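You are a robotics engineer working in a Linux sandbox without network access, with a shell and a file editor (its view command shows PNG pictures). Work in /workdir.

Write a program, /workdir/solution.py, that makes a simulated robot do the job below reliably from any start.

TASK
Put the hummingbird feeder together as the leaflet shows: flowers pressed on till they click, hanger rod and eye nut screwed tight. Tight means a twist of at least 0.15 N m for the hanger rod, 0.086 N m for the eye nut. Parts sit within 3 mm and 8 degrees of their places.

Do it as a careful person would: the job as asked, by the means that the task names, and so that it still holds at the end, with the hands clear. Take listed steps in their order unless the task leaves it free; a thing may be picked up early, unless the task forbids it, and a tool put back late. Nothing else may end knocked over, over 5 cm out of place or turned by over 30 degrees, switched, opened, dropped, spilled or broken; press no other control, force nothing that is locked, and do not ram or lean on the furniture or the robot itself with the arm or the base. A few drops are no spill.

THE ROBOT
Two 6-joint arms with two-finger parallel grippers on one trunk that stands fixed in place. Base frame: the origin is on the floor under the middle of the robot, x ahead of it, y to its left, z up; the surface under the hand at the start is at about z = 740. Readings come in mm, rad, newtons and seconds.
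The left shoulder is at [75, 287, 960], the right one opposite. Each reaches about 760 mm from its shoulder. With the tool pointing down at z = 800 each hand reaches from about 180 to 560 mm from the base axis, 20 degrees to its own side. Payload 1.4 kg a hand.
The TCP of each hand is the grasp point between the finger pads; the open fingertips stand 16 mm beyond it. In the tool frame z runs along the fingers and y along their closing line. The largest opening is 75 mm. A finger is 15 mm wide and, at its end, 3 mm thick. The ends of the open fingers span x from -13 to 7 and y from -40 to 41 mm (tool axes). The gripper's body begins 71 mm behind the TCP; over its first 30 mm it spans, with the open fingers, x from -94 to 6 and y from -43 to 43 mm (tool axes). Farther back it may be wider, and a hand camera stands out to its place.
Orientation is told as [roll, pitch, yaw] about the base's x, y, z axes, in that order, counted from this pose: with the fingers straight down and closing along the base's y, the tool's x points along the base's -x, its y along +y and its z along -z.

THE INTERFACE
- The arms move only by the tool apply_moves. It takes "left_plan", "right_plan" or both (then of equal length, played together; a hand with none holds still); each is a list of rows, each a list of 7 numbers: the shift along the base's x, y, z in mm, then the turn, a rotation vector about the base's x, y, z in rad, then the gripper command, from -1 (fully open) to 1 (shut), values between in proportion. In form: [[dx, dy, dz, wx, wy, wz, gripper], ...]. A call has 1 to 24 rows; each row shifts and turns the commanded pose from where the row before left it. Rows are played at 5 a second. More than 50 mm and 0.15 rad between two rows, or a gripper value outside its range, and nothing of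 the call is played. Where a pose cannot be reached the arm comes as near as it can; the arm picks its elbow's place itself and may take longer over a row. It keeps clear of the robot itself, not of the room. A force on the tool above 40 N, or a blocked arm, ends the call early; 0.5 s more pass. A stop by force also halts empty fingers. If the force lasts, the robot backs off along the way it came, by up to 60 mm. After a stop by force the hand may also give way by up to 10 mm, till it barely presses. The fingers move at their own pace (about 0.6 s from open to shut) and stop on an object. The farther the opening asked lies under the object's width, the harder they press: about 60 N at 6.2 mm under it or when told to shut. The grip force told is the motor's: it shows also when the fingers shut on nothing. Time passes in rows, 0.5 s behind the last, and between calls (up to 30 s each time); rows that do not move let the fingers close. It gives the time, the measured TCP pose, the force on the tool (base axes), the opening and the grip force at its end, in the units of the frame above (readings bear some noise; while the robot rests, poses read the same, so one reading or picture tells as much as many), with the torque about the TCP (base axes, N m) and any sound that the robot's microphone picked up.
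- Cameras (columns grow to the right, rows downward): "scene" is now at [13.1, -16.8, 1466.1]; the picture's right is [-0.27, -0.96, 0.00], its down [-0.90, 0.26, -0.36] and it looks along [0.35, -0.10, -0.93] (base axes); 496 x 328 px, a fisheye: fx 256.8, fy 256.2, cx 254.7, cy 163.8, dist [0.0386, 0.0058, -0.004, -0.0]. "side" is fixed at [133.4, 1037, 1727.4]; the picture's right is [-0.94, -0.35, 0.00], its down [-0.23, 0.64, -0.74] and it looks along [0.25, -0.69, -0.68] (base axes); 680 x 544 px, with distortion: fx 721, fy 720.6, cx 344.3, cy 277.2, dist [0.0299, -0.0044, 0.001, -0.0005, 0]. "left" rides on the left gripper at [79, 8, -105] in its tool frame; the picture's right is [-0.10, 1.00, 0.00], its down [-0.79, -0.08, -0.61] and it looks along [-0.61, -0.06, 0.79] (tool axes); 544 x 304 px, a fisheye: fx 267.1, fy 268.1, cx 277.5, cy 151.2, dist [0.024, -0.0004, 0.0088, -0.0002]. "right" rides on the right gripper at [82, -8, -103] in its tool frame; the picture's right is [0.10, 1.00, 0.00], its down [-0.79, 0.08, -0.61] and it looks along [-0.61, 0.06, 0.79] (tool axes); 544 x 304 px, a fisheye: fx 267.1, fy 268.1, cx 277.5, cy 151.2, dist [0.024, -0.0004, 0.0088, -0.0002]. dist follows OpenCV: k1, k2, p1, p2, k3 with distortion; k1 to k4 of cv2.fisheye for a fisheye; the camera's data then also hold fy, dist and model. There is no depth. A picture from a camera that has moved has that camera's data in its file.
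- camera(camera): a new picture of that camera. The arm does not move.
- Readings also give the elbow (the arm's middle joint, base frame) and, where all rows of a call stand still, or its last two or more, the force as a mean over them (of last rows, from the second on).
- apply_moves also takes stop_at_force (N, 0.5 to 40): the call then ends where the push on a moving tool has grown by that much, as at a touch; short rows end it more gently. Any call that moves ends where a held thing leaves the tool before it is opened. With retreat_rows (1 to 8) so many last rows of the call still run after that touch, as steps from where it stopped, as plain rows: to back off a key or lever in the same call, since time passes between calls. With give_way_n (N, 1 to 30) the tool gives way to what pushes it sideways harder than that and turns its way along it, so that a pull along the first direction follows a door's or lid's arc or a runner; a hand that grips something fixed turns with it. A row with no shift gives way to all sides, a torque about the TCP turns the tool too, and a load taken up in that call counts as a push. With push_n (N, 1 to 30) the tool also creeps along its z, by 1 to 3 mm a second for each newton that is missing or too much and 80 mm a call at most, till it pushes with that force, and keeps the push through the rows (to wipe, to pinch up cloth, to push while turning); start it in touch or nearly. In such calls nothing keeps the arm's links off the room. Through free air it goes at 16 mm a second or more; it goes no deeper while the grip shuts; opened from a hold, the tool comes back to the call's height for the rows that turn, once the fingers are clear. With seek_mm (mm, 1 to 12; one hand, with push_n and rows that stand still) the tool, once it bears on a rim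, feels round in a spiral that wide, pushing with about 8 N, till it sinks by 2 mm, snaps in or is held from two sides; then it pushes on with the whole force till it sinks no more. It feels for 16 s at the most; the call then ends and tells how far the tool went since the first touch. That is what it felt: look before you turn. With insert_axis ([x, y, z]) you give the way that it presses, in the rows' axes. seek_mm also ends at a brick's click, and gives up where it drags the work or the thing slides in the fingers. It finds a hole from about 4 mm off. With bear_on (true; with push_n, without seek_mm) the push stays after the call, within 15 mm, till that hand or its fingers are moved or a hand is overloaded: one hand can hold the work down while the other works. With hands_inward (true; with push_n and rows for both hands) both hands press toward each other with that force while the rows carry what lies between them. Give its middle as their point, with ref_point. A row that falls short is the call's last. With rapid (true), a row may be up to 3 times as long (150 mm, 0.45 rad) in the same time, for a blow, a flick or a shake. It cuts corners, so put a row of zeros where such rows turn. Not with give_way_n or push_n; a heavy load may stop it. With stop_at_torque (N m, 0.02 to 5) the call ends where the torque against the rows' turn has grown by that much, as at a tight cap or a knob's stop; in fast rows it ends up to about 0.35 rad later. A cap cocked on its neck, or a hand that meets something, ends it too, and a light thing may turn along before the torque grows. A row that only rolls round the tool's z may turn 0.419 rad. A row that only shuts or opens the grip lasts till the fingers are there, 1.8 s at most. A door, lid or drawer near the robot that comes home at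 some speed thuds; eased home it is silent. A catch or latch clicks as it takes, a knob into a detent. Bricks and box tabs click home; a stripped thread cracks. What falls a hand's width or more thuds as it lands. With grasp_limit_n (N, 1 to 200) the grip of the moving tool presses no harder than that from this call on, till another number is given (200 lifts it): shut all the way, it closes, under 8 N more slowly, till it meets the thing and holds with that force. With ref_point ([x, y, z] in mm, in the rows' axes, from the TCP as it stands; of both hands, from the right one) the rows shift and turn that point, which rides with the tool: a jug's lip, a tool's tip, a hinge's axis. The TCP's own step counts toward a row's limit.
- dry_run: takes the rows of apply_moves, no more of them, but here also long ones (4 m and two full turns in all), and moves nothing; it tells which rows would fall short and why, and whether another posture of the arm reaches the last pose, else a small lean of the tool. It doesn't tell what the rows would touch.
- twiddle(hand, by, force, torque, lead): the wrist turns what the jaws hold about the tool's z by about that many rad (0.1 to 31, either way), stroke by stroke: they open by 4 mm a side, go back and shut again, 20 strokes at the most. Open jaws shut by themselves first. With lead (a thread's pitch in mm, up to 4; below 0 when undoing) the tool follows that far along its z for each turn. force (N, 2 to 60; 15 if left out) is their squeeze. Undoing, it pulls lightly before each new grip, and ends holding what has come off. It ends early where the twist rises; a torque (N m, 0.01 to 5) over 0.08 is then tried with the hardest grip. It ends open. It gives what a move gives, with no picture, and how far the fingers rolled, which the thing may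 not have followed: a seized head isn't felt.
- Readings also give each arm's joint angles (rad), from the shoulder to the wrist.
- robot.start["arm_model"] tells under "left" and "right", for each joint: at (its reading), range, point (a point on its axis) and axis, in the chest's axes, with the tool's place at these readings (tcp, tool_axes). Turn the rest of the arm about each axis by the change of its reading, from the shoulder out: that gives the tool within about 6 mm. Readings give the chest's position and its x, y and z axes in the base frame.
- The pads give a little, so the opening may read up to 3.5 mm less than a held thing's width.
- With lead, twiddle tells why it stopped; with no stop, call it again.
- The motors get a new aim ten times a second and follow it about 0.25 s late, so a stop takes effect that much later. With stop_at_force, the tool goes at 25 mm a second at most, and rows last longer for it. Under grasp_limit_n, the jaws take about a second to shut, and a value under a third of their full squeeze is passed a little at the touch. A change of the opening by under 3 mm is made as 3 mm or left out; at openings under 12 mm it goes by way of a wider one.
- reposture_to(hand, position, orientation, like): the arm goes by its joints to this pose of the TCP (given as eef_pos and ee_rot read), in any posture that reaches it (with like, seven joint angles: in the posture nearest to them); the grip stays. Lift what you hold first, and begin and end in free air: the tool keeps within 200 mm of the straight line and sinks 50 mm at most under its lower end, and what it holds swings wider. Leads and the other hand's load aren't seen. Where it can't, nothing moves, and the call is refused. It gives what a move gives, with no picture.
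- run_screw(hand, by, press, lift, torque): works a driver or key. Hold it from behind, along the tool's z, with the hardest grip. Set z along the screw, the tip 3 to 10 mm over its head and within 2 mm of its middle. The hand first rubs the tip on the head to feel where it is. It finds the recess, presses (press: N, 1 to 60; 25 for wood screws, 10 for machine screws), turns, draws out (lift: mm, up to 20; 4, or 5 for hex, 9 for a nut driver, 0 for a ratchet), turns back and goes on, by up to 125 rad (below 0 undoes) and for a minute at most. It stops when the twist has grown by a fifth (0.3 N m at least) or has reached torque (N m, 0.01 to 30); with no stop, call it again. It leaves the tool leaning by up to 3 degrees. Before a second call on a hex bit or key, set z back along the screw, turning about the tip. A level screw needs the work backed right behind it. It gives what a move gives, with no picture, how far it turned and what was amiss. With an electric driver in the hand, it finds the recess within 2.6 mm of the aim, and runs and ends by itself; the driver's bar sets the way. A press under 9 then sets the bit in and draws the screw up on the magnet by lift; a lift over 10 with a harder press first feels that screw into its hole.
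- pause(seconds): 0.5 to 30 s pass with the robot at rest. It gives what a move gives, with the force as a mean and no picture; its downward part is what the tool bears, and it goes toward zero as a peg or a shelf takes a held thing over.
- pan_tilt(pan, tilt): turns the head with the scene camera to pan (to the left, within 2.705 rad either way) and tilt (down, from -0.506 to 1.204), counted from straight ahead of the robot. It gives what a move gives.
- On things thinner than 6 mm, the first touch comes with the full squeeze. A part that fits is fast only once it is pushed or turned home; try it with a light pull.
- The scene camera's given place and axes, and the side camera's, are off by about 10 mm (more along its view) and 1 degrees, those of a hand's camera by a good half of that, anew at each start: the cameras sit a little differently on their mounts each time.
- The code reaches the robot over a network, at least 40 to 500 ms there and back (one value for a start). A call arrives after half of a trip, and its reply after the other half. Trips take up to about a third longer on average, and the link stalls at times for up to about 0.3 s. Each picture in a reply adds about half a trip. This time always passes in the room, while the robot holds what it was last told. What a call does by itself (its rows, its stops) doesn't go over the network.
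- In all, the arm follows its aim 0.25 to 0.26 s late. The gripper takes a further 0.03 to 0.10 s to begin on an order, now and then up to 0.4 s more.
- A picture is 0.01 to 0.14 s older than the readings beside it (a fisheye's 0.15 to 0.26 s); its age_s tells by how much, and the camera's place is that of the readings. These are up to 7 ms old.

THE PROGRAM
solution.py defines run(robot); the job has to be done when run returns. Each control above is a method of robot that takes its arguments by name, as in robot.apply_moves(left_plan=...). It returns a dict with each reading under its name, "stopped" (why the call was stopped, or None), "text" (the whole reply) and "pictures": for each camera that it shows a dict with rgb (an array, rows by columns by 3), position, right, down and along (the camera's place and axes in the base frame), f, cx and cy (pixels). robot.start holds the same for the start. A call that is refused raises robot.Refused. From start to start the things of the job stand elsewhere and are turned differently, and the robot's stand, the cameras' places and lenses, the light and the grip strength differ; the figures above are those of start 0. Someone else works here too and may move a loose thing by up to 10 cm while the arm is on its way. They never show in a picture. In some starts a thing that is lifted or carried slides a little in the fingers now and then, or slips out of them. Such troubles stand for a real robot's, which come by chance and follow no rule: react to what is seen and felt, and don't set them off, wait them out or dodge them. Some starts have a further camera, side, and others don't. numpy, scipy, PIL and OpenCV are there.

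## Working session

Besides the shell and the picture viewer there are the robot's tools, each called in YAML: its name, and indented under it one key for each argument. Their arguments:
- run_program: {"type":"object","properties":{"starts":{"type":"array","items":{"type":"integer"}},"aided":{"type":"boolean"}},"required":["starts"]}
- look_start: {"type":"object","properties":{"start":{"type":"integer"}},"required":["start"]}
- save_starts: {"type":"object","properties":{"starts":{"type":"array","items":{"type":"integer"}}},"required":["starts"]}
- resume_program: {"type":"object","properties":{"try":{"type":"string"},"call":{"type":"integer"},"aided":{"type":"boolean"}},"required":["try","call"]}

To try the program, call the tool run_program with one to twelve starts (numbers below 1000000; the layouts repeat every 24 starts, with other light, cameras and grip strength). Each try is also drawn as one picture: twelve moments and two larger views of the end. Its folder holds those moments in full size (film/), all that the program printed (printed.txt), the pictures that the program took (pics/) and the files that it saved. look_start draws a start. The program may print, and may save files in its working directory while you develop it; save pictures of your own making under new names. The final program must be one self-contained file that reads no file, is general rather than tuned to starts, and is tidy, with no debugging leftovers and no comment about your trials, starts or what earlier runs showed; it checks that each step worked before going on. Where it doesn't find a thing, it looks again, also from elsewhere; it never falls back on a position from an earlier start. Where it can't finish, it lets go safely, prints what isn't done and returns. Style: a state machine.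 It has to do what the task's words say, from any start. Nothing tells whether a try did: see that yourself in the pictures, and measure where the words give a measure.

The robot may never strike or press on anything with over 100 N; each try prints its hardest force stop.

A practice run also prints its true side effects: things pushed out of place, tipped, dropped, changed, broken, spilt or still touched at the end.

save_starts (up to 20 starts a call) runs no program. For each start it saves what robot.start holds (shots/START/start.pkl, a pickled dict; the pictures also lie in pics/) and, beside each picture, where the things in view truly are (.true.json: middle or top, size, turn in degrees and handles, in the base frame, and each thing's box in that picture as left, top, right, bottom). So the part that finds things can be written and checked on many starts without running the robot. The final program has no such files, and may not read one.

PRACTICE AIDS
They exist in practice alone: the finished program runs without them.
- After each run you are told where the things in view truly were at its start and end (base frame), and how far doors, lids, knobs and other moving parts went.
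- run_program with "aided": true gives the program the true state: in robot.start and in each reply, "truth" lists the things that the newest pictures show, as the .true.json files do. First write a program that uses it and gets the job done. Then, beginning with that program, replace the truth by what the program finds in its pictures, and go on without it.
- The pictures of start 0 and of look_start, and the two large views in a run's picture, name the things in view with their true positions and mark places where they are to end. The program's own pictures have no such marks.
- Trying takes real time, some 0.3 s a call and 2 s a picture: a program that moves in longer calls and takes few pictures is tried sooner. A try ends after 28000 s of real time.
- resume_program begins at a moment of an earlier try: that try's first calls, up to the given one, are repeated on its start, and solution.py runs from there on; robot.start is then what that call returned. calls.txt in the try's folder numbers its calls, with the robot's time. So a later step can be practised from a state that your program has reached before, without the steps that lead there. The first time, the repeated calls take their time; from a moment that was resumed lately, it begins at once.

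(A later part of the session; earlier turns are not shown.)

View /tmp/m.png

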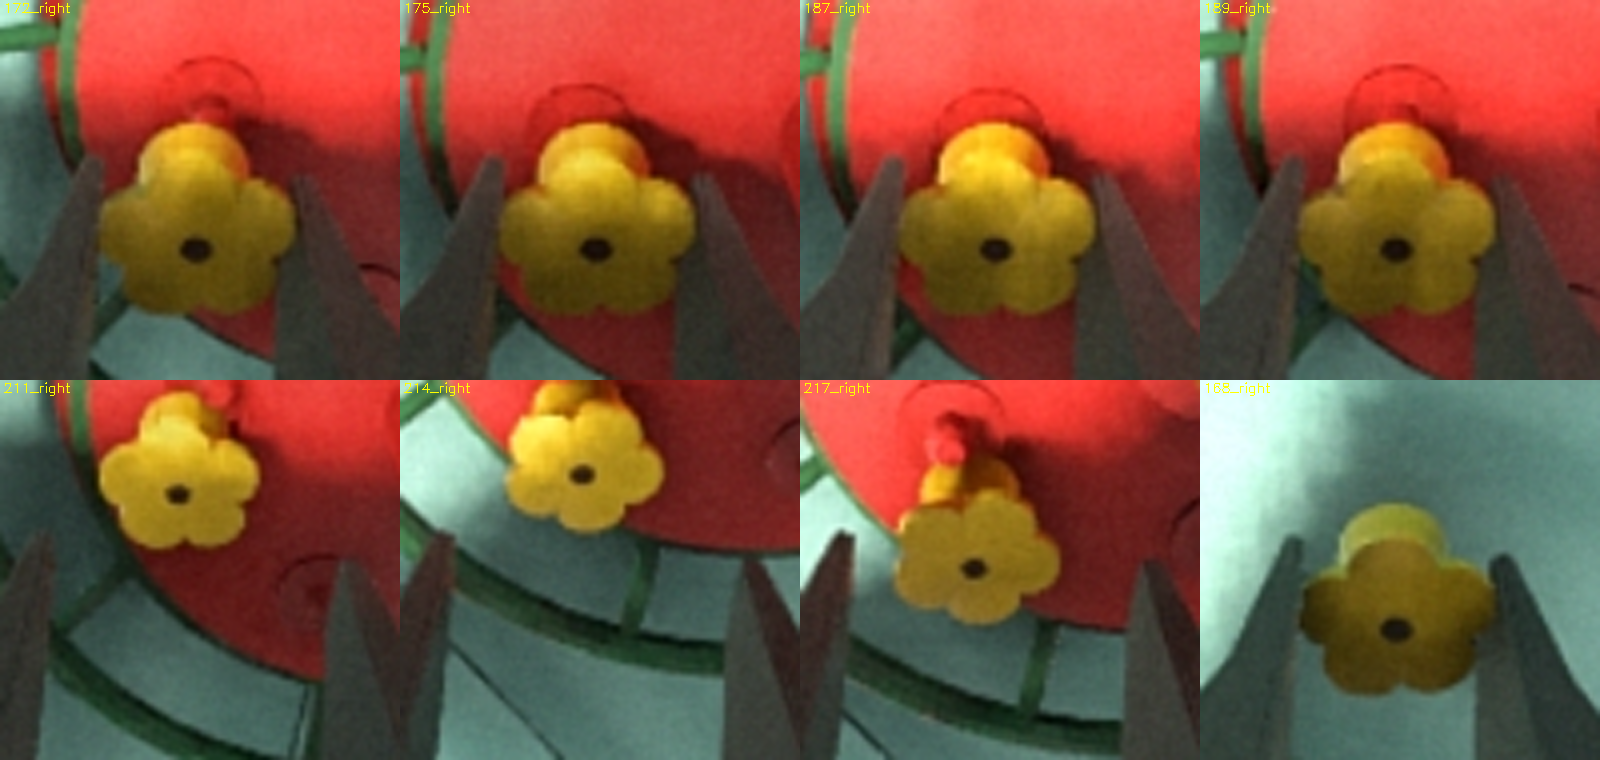

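```bash
cd /workdir && wc -l src/*.py && cat src/p9_job.py
```

```text
   199 src/p1_geometry.py
   378 src/p2_vision.py
   144 src/p3_parts.py
   210 src/p4_world.py
   264 src/p5_sight.py
   147 src/p6_room.py
   203 src/p7_arm.py
   318 src/p8_plan.py
   585 src/p9_job.py
  2448 total


# ---------------------------------------------------------------- the job

PARKED = (-1.15, 250, 1000)
SURVEY = ((-0.35, 250, 950, 0, 0, -0.5), (0.15, 380, 930, 0.15, 0.3, 0.4), (0.75, 280, 950, 0, -0.2, -0.3),
          (0.65, 420, 900, 0, 0.1, 0.5))
SWEEP = [(swing, radius, 940, tilt) for radius, tilt in ((260, 0), (430, 0.15))
         for swing in (0.9, 0.3, -0.3, -0.9, -1.5)[::1 if tilt else -1]]
HEAD_VIEWS = ((0.4, 1.0), (-0.4, 1.0), (1.1, 1.1), (-1.1, 1.1))
SQUEEZE, HARDEST = 40, 200
MISSES = np.mgrid[-5:5.01:0.25, -5:5.01:0.25].reshape(2, -1).T
TRIES_PER_STEP = 24
DETOUR, RISKY = 1.5, 1.2


class Thread:
    """A thread of a length in rad, with the twists that have been read while screwing it.

    The twist to be read when it is tight allows for the wrist's friction. It is had only if the hand pushes down
    hard enough, since nothing but the table holds the dish.
    """

    def __init__(self, length, twist, push):
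        self.length, self.twist, self.tight_push = length, twist, push
        self.turned, self.strokes, self.twists = 0.0, 0, []

    def seated(self):
        return max(self.twists[-3:], default=0) > 0.16

    def tight(self):
        return sum(twist >= self.twist for twist in self.twists[-6:]) >= 2

    def push(self):
        slipping = sum(0.16 < twist < self.twist for twist in self.twists[-12:])
        return min(self.tight_push + 1.5 * slipping, 28) if self.seated() else 10


class Step:
    """One step of the leaflet.

    The part goes on the part of an earlier step. Above that part's origin it meets its pin at the entry height, if it
    is no farther off than the capture, sinks to the loose height, and is pressed or screwed down to the seat height.
    """

    def __init__(self, body, on=None, heights=(0, 0, 0), capture=1.1, guides=(), offset=(0, 0), thread=None):
        self.body, self.support, self.level = body, on and on.body, on.level + on.seat if on else TABLE_Z
        self.entry, self.loose, self.seat = heights
        self.capture, self.guides, self.offset, self.thread = capture, guides, np.array([*offset[:2], 0.0]), thread
        self.clear = 14 + (self.entry if body.kind is FLOWER or not on else on.body.kind.height)
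        self.pushes = (10, 16, 22, 28) if body.kind is FLOWER else (3,)
        self.done = False
        self.tries = 0

    def place(self, height):
        return act(self.support.T, self.offset) + height * UP


def leaflet(bodies):
    dish, ring, cover, *flowers, rod, guard, moat, nut = bodies
    base = Step(dish)
    lid = Step(cover, base, (73, 35.8, 35.8), guides=(dish, ring))
    hanger = Step(rod, base, (73, 67.5, 59.8), guides=(cover,), thread=Thread(37, 0.28, 19))
    return [base, Step(ring, base, (35.6, 23.7, 23.7), 2.2, (dish,)), lid,
            *(Step(flower, lid, (14.6, 9.5, 8), 0.9, (cover,), peg) for flower, peg in zip(flowers, circle(PEG_CIRCLE, 5))),
            hanger, Step(guard, hanger, (90, 36.8, 36.8), guides=(rod, cover)),
            Step(moat, hanger, (105, 70.8, 70.8), guides=(guard, rod)),
            Step(nut, hanger, (105, 100, 94), guides=(guard, moat, rod), thread=Thread(37, 0.21, 12))]


class Job:
    """The state machine: each state does its work and returns the next state."""

    def __init__(self, robot):
        self.rig = Rig(robot)
        self.world, self.sight, self.arms = self.rig.world, self.rig.sight, self.rig.arms
        self.steps = leaflet(self.world.bodies)
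        self.step, self.dish = self.steps[0], self.steps[0].body
        self.room = self.planner = self.arm = self.body = self.grasp = self.rest = self.up = self.draws = None
        self.astray = False

    def run(self):
        state = self.survey
        while state:
            try:
                state = state()
            except (Trouble, self.rig.robot.Refused) as trouble:
                print(f"Trouble: {trouble}.")
                self.step.tries += 1
                if self.step.tries < TRIES_PER_STEP + 6:
                    state = self.recover
                else:
                    state = self.let_go if self.world.held() else None
        left = [step.body.kind.name for step in self.steps if not step.done]
        print("Not done: " + ", ".join(left) + "." if left else "The feeder is put together.")

    # ------------------------------------------------------------ states

    def survey(self):
        """Finds the parts from the head, then lets each hand's camera calibrate its arm on them."""
        for side, arm in self.arms.items():
            arm.reposture(stance(side, *PARKED))
        views = [self.look_from_head(*way) for way in HEAD_VIEWS[:2]]
        self.room = Room(self.world, views)
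        for side in reversed(SIDES):
            arm, located = self.use(side), 0
            for where in SURVEY:
                self.go(stance(side, *where))
                for span in (19, FULL_OPENING) * (located < 2):
                    arm.set_fingers(span)
                    located += self.sight.locate_camera(self.rig.picture(side, masked=False), arm.opening)
                self.look()
        self.room = Room(self.world, views)
        self.planner = Planner(self.world, self.room)
        return self.choose

    def choose(self):
        """Decides what comes next."""
        step = next((step for step in self.steps if not step.done), None)
        if step is None or step.tries > TRIES_PER_STEP:
            return self.finish
        self.step, self.body, self.grasp = step, step.body, None
        step.tries += 1
        if self.astray:
            return self.find_feeder
        if step.body is self.dish:
            return self.find if self.dish.lost else self.make_room
        if step.body.fitted:
            return self.regrip
        if step.body.kind is FLOWER:
            self.take_nearest_flower()
        if self.body.lost:
            return self.find
        return self.prepare([None, 0] if self.body.rest == 0 else [next_rest(self.body), self.body.rest])

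    def make_room(self):
        """Clears a place that both hands can work at and stands the dish there."""
        planner = self.planner
        if planner.site is None:
            planner.choose_site(self.dish)
        for body in self.world.known():
            if body is not self.dish and not body.fitted and planner.spare(body, planner.site) < 0:
                self.body = body
                return self.prepare([body.rest])
        if norm(self.dish.T[:2, 3] - planner.site) > 15:
            return self.prepare([0])
        self.dish.fitted = self.step.done = True
        return self.choose

    def find(self):
        """Looks for a lost part: from the head, then with each hand's camera from all round."""
        self.use(None)
        for way in HEAD_VIEWS:
            self.look_from_head(*way, any_rest=True)
            if not self.body.lost:
                return self.choose
        for side in reversed(SIDES):
            self.use(side).span = FULL_OPENING
            for where in SWEEP:
                self.go(stance(side, *where))
                self.look(any_rest=True)
                if not self.body.lost:
                    return self.choose
        self.sight.disproved.clear()
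        self.body.socketed = self.body.kind is ROD and not self.body.socketed
        raise Trouble(f"the {self.body.kind.name} is nowhere to be seen")

    def find_feeder(self):
        """Looks from the head for what has been built so far; room has to be made round it anew."""
        self.use(None)
        for way in HEAD_VIEWS:
            view = self.look_from_head(*way)
            for body in reversed(self.world.known()):
                if body.fitted and body.kind.radius > 60 and self.sight.follow_feeder(view, body, 40):
                    self.astray = self.steps[0].done = False
                    self.dish.fitted = len(self.world.built()) > 1
                    self.planner.site = self.dish.T[:2, 3].copy() if self.dish.fitted else None
                    return self.choose
        raise Trouble("the feeder is nowhere to be seen")

    def inspect(self):
        """Takes a near look at a part that has only been seen from afar."""
        body = self.body
        arm = self.use(nearer_side(body))
        tool, arm.span = self.planner.viewpoint(arm.side, body), FULL_OPENING
        if tool is not None:
            self.go_to(tool)
            self.look(body)
        if not body.sure:
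            self.sight.give_up(body)
        return self.choose

    def tow(self):
        """Draws a part that is too far off for a grasp toward the arm, with the shut fingertips bearing on it."""
        body, grasp, arm = self.body, self.grasp, self.use(self.grasp.side)
        arm.span = grasp.opening
        self.go_to(grasp.hover(body.T))
        self.sighted(body)
        self.approach(body)
        arm.glide(grasp.tool(body.T), pace=0.12, free=False)
        self.look(body)
        arm.settle(grasp.tool(body.T), grasp.hold.in_tool, np.diag([1.5, 1.5, 2, 0.03, 0.03, 0.05]), tries=3)
        arm.dip(grasp.hold.in_tool, 14)
        start = arm.tool()
        for draw in self.draws:
            arm.glide(shifted(start, draw), pace=0.1, force=-3 * UP)
        self.world.place(body, shifted(body.T, (arm.tool() - start)[:3, 3] * [1, 1, 0]), 9 * RESTING + FIRM + 0.1 * SPIN)
        body.sure = False
        self.raise_by(40)
        return self.inspect

    def pick(self):
        """Grasps a part that lies on the table and lifts it."""
        body, arm = self.body, self.use(self.grasp.side)
        for _ in range(4):
            arm.span = self.grasp.opening
            self.go_to(self.grasp.hover(body.T))
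            self.sighted(body)
            grasp = self.planner.grasp(body, [arm.side], self.rest, like=self.grasp)
            if grasp is None:
                return self.choose
            self.grasp = grasp
            off = difference(grasp.hover(body.T), arm.tool())
            if norm(off[:3]) < 14 and norm(off[3:]) < 0.12 and arm.span == grasp.opening:
                break
        else:
            raise Trouble(f"the {body.kind.name} is not where it seems")
        self.approach(body)
        hold = grasp.hold
        short = -5 * arm.dip_way(hold.in_tool)[0] * hold.low
        arm.glide(shifted(grasp.tool(body.T), short + way_out(grasp.R)), pace=0.12, free=False)
        self.look(body)
        arm.settle(shifted(grasp.tool(body.T), short), hold.in_tool, np.diag([1, 1, 0.8, 0.02, 0.02, 0.04]), tries=4)
        if hold.low:
            arm.dip(hold.in_tool, 11)
        self.close_on(body)
        self.up = arm.tool()[2, :3]
        self.raise_by(28)
        self.sighted(body)
        return self.fit if self.rest is None else self.set_down

    def set_down(self):
        """Sets the held part down where, and so that, it can be taken better."""
        body, arm, world = self.body, self.arm, self.world
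        lying = 1 < body.kind.rests[body.rest][0] < 2

        def up():
            return self.up if lying and self.rest == body.rest else rest_up(body.kind, self.rest, body.T[:3, :3])

        def goal(height):
            resting = self.planner.resting(body, up(), self.rest)
            return pose(rot_z(rotvec(R @ resting[:3, :3].T)[2]), [*spot, height]) @ resting

        fitters = self.fitters()
        taker = arm.side if arm.side in fitters else fitters[0]
        spot, R = self.planner.berth(body, up(), self.rest, self.grasp.opening, taker,
                                     self.planner.site if body is self.dish else None)
        self.go_to(goal(24))
        self.look(body)
        arm.glide(goal(4))
        arm.settle(goal(4), body.T[:3, 3], np.diag([4, 4, 2, 0.02, 0.02, 0.1]), tries=2)
        arm.glide(goal(-2.5), pace=0.06, free=False)
        self.release()
        tilt, height = body.kind.rests[self.rest]
        R = body.T[:3, :3]
        level = math.cos(tilt) * UP + math.sin(tilt) * unit(R[:, 2] * [1, 1, 0])
        world.place(body, pose(turn_onto(R[:, 2], level) @ R, [*body.T[:2, 3], TABLE_Z + height]),
                    3 * RESTING + FIRM + 0.05 * SPIN)
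        body.rest, body.sure = self.rest, self.rest == 0
        self.withdraw(body)
        return self.choose

    def fit(self):
        """Brings the held part over its pin and lowers it there, feeling round for the pin if it misses."""
        step, body, arm = self.step, self.body, self.arm
        R = self.planner.fitting_turn(step, arm.side, body.T, [step.place(step.clear), step.place(step.seat)],
                                      self.grasp.opening, [body])
        if R is None:
            raise Trouble(f"the {body.kind.name} can't be fitted as it is held")
        aside = R[:2, 1] * (body.kind.radius + 25) * (body.kind in (COVER, GUARD))
        aside *= np.sign(aside @ (arm.tool()[:2, 3] - step.place(0)[:2]))
        self.rig.clicked = False
        for spread in (0.9, 1.8):
            self.go_to(self.upright(R, step.clear, aside))
            step.support.turn_known = False
            self.sighted(body, *step.guides)
            arm.glide(self.upright(R, step.clear))
            if self.feel_for_pin(R, spread):
                if step.thread:
                    step.thread.turned = 0.0
                return self.screw if step.thread else self.press if body.kind is FLOWER else self.leave
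            arm.glide(self.upright(R, step.clear), pace=0.12, free=False)
        raise Trouble(f"the {body.kind.name} does not go on")

    def press(self):
        """Presses the held part down: gently, or if it is a flower ever harder till it clicks."""
        arm, q = self.arm, self.arm.q
        way = unit(self.dish.T[:3, 3] - 300 * UP - self.step.place(0))
        for force in self.step.pushes:
            if not self.rig.clicked:
                arm.push(q, force * way)
        arm.push(arm.q, np.zeros(3))
        if self.body.kind is FLOWER and not self.rig.clicked:
            raise Trouble("the flower does not click")
        return self.leave

    def screw(self):
        """Makes one stroke with the held rod or nut, in short strides once it is on its seat."""
        step, arm, thread = self.step, self.arm, self.step.thread
        start = self.upright(arm.tool()[:3, :3], self.over_support()[2])
        room = min(PI if self.body.kind is NUT else 3.6, SIDES[arm.side] * arm.q[5] + 1.9)
        axis, angle = step.place(0), 0.0
        while angle < room - 0.05 and not thread.tight():
            stride = min(0.12 if thread.seated() else room / 4, room - angle)
            arm.swivel(start, axis, -angle, -angle - stride, force=-thread.push() * UP)
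            angle += stride
            thread.twists.append(arm.twist())
        thread.turned += angle
        thread.strokes += 1
        arm.push(arm.q, np.zeros(3))
        self.world.blur(self.world.doubt(self.world.built(), (6 if thread.seated() else 0.7) * RESTING))
        self.release(wide=True)
        self.tie(np.interp(thread.turned, [0, thread.length], [step.loose, step.seat]), 2)
        if thread.strokes > thread.length and not thread.tight():
            raise Trouble(f"the {self.body.kind.name} does not get tight")
        return self.leave if thread.tight() else self.regrip

    def regrip(self):
        """Takes hold anew of a part that is on its pin but not yet fast."""
        step, body, hold, sides = self.step, self.body, HOLDS[self.body.kind][0], self.fitters()
        arm = self.arm if self.arm and self.arm.side in sides else self.use(sides[0])
        opening = self.wide_opening()
        headings = AROUND if hold.closing is None else azimuth(body.T[:3, :3] @ hold.closing) + np.array([-PI, PI]) / 2
        R = self.planner.fitting_turn(step, arm.side, pose(DOWN, hold.in_tool), [act(body.T, hold.point)], opening,
                                      self.world.built(), headings)
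        if R is None:
            raise Trouble(f"no hand can get at the {body.kind.name}")
        self.grasp = grasp = Grasp(arm.side, body.kind, hold, R, body.T, opening)
        if norm(grasp.tool(body.T)[:3, 3] - arm.tool()[:3, 3]) < 15:
            arm.refresh()
            back = wrap(azimuth(R[:, 0]) - azimuth(arm.tool()[:, 0]) - PI + 0.5) + PI - 0.5
            arm.swivel(grasp.tool(body.T), body.T[:3, 3], -back, 0)
        else:
            arm.span = opening
            self.go_to(grasp.hover(body.T))
            self.sighted(body, *step.guides)
            self.approach(body, *step.guides)
            arm.glide(grasp.tool(body.T), pace=0.15, free=False)
        self.look(body, *step.guides)
        arm.settle(grasp.tool(body.T), hold.in_tool, np.diag([1, 1, 2, 0.02, 0.02, 0.06]), tries=3)
        self.close_on(body)
        return self.screw if step.thread else self.press

    def leave(self):
        """Lets go of a part that is home and checks that it sits at its height."""
        step, body = self.step, self.body
        if body.hand:
            self.release()
        self.withdraw(body, *step.guides)
        if self.over_support()[2] > step.seat + 3.5:
            raise Trouble(f"the {body.kind.name} sits too high")
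        self.tie(step.seat, 0.3)
        step.done = True
        self.planner.failed.clear()
        if body.kind is FLOWER:
            step.support.take_on(body, step.offset + step.seat * UP)
        if all(other.done for other in self.steps if other.body.kind is FLOWER):
            for other in self.world.built():
                other.turn_matters, other.turn_known, other.extras = False, False, []
        return self.choose

    def recover(self):
        """Brings the hand back to an empty, raised state after any trouble."""
        step, arm, body = self.step, self.arm, self.world.held()
        if self.planner is None:
            return self.survey
        if arm is None:
            return self.choose
        if self.grasp:
            self.planner.failed.append(self.grasp)
        if step.thread:
            step.thread.twists.clear()
        arm.push(arm.q, np.zeros(3))
        if body and arm.opening < self.grasp.hold.width - 4.5:
            self.release()
            body.lost, body.sure = not body.fitted, body.fitted
        elif body and not body.fitted:
            self.raise_by(max(10, 0 if self.rest is not None else step.clear - self.over_support()[2]))
            self.rest = body.rest
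            return self.set_down
        elif body:
            self.release(wide=True)
        elif self.grasp and arm.span < self.grasp.opening:
            if arm.opening < 1:
                self.body.lost, self.body.sure, self.body.fitted = self.body.fitted, False, False
            arm.set_fingers(self.grasp.opening)
        if arm.tool()[2, 3] < TABLE_Z + 230:
            self.raise_by(45)
        self.look(any_rest=True)
        return self.choose

    def let_go(self):
        """Lowers a part that can be brought nowhere till it bears on something, and leaves it there."""
        arm, body = self.arm, self.world.held()
        self.world.detach(body)
        count = int((act(body.T, body.kind.cloud())[:, 2].min() - TABLE_Z) / 15) + 2
        self.rig.call("apply_moves", **{arm.side + "_plan": [[0, 0, -15, 0, 0, 0, 1]] * min(count, 24)}, stop_at_force=10)
        arm.sync(arm.q, exact=False)
        arm.set_fingers(self.grasp.opening)
        self.raise_by(90)
        return self.finish

    def finish(self):
        """Takes the hands clear."""
        self.use(None)

    # ------------------------------------------------------------ helpers

    def prepare(self, rests):
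        """Plans a grasp for fitting the part (None) or for setting it down in a rest; later ones mean more handling."""
        least = np.inf
        for detour, rest in enumerate(rests):
            grasp = self.planner.grasp(self.body, self.fitters() if rest is None else SIDES, rest)
            if grasp and grasp.risk + self.step.tries * DETOUR * detour < least:
                self.grasp, self.rest, least = grasp, rest, grasp.risk
        tow = self.planner.tow(self.body) if least > RISKY and self.body.sure else None
        if tow:
            self.grasp, self.draws = tow
            return self.tow
        if self.grasp and (self.body.sure or self.grasp.R[2, 2] < -0.85):
            return self.pick
        if not self.body.sure:
            return self.inspect
        self.body.sure = False
        raise Trouble(f"no hand can get at the {self.body.kind.name}")

    def fitters(self):
        """The arms that have room to work at the place of the part in hand, or else the one that has the most."""
        step = next(step for step in self.steps if step.body is self.body)
        hold, site, room = HOLDS[step.body.kind][0], self.dish.T[:2, 3] if self.dish.fitted else self.planner.site, {}
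        height = step.level + (step.entry if step.thread else step.clear) + hold.point[2] + hold.in_tool[2]
        for side in SIDES:
            out = unit(site - arm_base(side)[:2])
            R = turns(rot_z, [azimuth(out)] if step.thread else AROUND) @ DOWN
            room[side] = slack(self.planner.joints(side, stacked(R, [*(site + out * norm(step.offset)), height]))).max()
        return [side for side in SIDES if room[side] > min(0.1, max(room.values()) - 0.04)]

    def take_nearest_flower(self):
        """The flowers are alike, so the handiest one is taken for the next peg."""
        waiting = [step for step in self.steps if step.body.kind is FLOWER and not step.body.fitted]
        nearest = min(waiting, key=lambda step: np.inf if step.body.lost else norm(step.body.T[:2, 3] - self.dish.T[:2, 3]))
        self.step.body, nearest.body = nearest.body, self.step.body
        self.body = self.step.body

    def over_support(self):
        return self.world.pose(self.body)[:3, 3] - self.step.place(0)

    def upright(self, R, height, offset=(0, 0)):
        """The tool's pose, turned about like R, that holds the part upright at this height over its place."""
        held = self.body.T
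        R = turn_onto(R @ held[:3, 2], UP) @ R
        return pose(R, self.step.place(height) + [*offset, 0] - R @ held[:3, 3])

    def approach(self, body, *guides):
        """Brings the open hand near its hold in stages, looking after each and making good a miss before going on."""
        arm, grasp, out = self.arm, self.grasp, way_out(self.grasp.R)
        arm.glide(grasp.hover(body.T))
        for _ in range(5):
            off = arm.tool()[:3, 3] - grasp.tool(body.T)[:3, 3]
            aligned = norm(off - (off @ out) * out) < 4.5
            if aligned and off @ out < 30:
                break
            arm.glide(shifted(grasp.tool(body.T), max(22, off @ out - 38 * aligned) * out))
            self.sighted(body, *guides)

    def feel_for_pin(self, R, spread):
        """Taps the held part down where its pin most likely is, given the misses so far; returns whether it went on."""
        step, distances = self.step, np.linalg.norm(MISSES, axis=1)
        belief = np.exp(-0.5 * (distances / spread) ** 2) + 0.03 * np.exp(-0.5 * (distances / 2.5) ** 2)
        catches = 0.9 / (1 + np.exp((np.linalg.norm(MISSES[:, None] - MISSES, axis=-1) - step.capture) / 0.2))
        for attempt in range(8):
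            self.arm.glide(self.upright(R, step.entry + 5.5), pace=0.11, free=attempt == 0)
            self.look(self.body, *step.guides)
            if self.tap(R, MISSES[np.argmax(catches @ belief)]):
                return True
            belief *= 1 - catches[np.argmin(np.linalg.norm(MISSES - self.over_support()[:2], axis=1))]
            self.look(self.body, *step.guides)
        return False

    def tap(self, R, offset):
        """Lowers the held part at this offset from its pin; returns whether it went on."""
        step, arm, origin = self.step, self.arm, self.body.T[:3, 3]
        way = arm.dip_way(origin)[0]
        tolerance = np.diag([0.35 * step.capture] * 2 + [1, 0.015, 0.015, 0.15])
        tolerance[:3, 2] = 1.6 * way
        arm.settle(shifted(self.upright(R, step.entry, offset), -3.8 * way), origin, tolerance, tries=8)
        arm.dip(origin, self.over_support()[2] - step.entry + 7)
        if self.over_support()[2] > step.entry - 2.2:
            return False
        arm.glide(self.upright(R, step.loose - 2, self.over_support()[:2]), pace=0.1, force=-2 * UP)
        self.body.fitted = self.over_support()[2] < step.loose + max(2.8, 0.3 * (step.entry - step.loose))
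        return self.body.fitted

    def tie(self, height, doubt):
        """Takes in that the fitted part stands upright on its pin at this height."""
        world, step = self.world, self.step
        play = (0.1, 0.002) if step.thread else (1.2 if step.body.kind is RING else 0.15, 0.01)
        world.blur(world.doubt([step.body], [1, 1, 8, 0.05, 0.05, 0], act(step.body.T, self.grasp.hold.point)))
        T, H = world.relative(world.body_frame(step.support), world.body_frame(step.body))
        error = np.r_[step.offset + height * UP - T[:3, 3], np.cross(T[:3, 2], UP)[:2]]
        world.require(H[:5], error, np.array([play[0], play[0], doubt, play[1], play[1]]))

    def close_on(self, body):
        """Shuts the fingers, which draw the part to their middle."""
        world, arm, hold = self.world, self.arm, self.grasp.hold
        arm.set_fingers(0, HARDEST if body.fitted and self.step.thread else SQUEEZE)
        if not hold.width - 4.5 < arm.opening < min(self.grasp.opening - 6, hold.width + 8):
            raise Trouble(f"the fingers have not closed on the {body.kind.name}")
        world.attach(body, arm.side)
        point = act(body.T, hold.point)
        if not body.fitted:
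            world.blur(world.doubt([body], [0.4, 2, 0.3, 0.02, 0.1 if hold.low else 0.015, 0.06], point))
        world.require(world.rows(body.slot, lever(point - body.T[:3, 3]))[1:2], -point[1:2],
                      1.0 if body.fitted else 0.5 if body.kind in (FLOWER, NUT) else 0.15)

    def wide_opening(self):
        """An opening in which the fingers can turn round the part."""
        return 11 + (32.4 if self.body.kind is NUT else HOLDS[self.body.kind][0].width + 3)

    def release(self, wide=False):
        body = self.world.held()
        self.world.detach(body)
        self.arm.set_fingers(self.wide_opening() if wide else self.grasp.opening)

    def withdraw(self, body, *others):
        """Draws the open hand off a part and looks at it."""
        self.arm.glide(self.grasp.hover(body.T, self.arm.tool()), pace=0.18)
        self.world.blur(self.world.doubt([body], [0.5, 0.5, 1, 0.01, 0.01, 0]) * body.fitted)
        self.look(body, *others)

    def use(self, side):
        """Parks the other arm and returns this one."""
        if self.arm is not None and self.arm.side != side:
            self.go(stance(self.arm.side, *PARKED))
        self.arm = self.arms.get(side)
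        return self.arm

    def go(self, q):
        arm, load = self.arm, self.world.held()
        if load is None:
            arm.refresh()
        path = self.room.route(arm.side, np.clip(q, Q_LOW, Q_HIGH), max(arm.opening, arm.span), load)
        arm.follow(path, pace=0.5 if load else 0.8)

    def go_to(self, tool):
        self.go(self.arm.chain.reach(tool))

    def raise_by(self, height):
        self.arm.glide(shifted(self.arm.tool(), height * UP), pace=0.15, free=False)

    def look(self, *first, any_rest=False):
        return self.study(self.rig.picture(self.arm.side), first, any_rest)

    def look_from_head(self, pan, tilt, any_rest=False):
        self.rig.call("pan_tilt", pan=pan, tilt=tilt)
        view = self.rig.picture("scene")
        self.study(view, (), any_rest)
        return view

    def study(self, view, first, any_rest):
        seen = self.sight.track(view, first)
        return seen + self.sight.search(view, [body for body in self.world.bodies if body.lost], any_rest)

    def sighted(self, body, *guides):
        """Takes a picture that has to show one at least of the guides, and the part unless it is merely hidden."""
        seen = self.look(body, *guides)
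        if guides and not any(guide in seen for guide in guides):
            self.astray = True
            raise Trouble("the feeder is not to be seen where it should be")
        if body not in seen and (body.hand or body.lost or not body.sure):
            raise Trouble(f"the {body.kind.name} is not to be seen where it should be")


def run(robot):
    Job(robot).run()
```

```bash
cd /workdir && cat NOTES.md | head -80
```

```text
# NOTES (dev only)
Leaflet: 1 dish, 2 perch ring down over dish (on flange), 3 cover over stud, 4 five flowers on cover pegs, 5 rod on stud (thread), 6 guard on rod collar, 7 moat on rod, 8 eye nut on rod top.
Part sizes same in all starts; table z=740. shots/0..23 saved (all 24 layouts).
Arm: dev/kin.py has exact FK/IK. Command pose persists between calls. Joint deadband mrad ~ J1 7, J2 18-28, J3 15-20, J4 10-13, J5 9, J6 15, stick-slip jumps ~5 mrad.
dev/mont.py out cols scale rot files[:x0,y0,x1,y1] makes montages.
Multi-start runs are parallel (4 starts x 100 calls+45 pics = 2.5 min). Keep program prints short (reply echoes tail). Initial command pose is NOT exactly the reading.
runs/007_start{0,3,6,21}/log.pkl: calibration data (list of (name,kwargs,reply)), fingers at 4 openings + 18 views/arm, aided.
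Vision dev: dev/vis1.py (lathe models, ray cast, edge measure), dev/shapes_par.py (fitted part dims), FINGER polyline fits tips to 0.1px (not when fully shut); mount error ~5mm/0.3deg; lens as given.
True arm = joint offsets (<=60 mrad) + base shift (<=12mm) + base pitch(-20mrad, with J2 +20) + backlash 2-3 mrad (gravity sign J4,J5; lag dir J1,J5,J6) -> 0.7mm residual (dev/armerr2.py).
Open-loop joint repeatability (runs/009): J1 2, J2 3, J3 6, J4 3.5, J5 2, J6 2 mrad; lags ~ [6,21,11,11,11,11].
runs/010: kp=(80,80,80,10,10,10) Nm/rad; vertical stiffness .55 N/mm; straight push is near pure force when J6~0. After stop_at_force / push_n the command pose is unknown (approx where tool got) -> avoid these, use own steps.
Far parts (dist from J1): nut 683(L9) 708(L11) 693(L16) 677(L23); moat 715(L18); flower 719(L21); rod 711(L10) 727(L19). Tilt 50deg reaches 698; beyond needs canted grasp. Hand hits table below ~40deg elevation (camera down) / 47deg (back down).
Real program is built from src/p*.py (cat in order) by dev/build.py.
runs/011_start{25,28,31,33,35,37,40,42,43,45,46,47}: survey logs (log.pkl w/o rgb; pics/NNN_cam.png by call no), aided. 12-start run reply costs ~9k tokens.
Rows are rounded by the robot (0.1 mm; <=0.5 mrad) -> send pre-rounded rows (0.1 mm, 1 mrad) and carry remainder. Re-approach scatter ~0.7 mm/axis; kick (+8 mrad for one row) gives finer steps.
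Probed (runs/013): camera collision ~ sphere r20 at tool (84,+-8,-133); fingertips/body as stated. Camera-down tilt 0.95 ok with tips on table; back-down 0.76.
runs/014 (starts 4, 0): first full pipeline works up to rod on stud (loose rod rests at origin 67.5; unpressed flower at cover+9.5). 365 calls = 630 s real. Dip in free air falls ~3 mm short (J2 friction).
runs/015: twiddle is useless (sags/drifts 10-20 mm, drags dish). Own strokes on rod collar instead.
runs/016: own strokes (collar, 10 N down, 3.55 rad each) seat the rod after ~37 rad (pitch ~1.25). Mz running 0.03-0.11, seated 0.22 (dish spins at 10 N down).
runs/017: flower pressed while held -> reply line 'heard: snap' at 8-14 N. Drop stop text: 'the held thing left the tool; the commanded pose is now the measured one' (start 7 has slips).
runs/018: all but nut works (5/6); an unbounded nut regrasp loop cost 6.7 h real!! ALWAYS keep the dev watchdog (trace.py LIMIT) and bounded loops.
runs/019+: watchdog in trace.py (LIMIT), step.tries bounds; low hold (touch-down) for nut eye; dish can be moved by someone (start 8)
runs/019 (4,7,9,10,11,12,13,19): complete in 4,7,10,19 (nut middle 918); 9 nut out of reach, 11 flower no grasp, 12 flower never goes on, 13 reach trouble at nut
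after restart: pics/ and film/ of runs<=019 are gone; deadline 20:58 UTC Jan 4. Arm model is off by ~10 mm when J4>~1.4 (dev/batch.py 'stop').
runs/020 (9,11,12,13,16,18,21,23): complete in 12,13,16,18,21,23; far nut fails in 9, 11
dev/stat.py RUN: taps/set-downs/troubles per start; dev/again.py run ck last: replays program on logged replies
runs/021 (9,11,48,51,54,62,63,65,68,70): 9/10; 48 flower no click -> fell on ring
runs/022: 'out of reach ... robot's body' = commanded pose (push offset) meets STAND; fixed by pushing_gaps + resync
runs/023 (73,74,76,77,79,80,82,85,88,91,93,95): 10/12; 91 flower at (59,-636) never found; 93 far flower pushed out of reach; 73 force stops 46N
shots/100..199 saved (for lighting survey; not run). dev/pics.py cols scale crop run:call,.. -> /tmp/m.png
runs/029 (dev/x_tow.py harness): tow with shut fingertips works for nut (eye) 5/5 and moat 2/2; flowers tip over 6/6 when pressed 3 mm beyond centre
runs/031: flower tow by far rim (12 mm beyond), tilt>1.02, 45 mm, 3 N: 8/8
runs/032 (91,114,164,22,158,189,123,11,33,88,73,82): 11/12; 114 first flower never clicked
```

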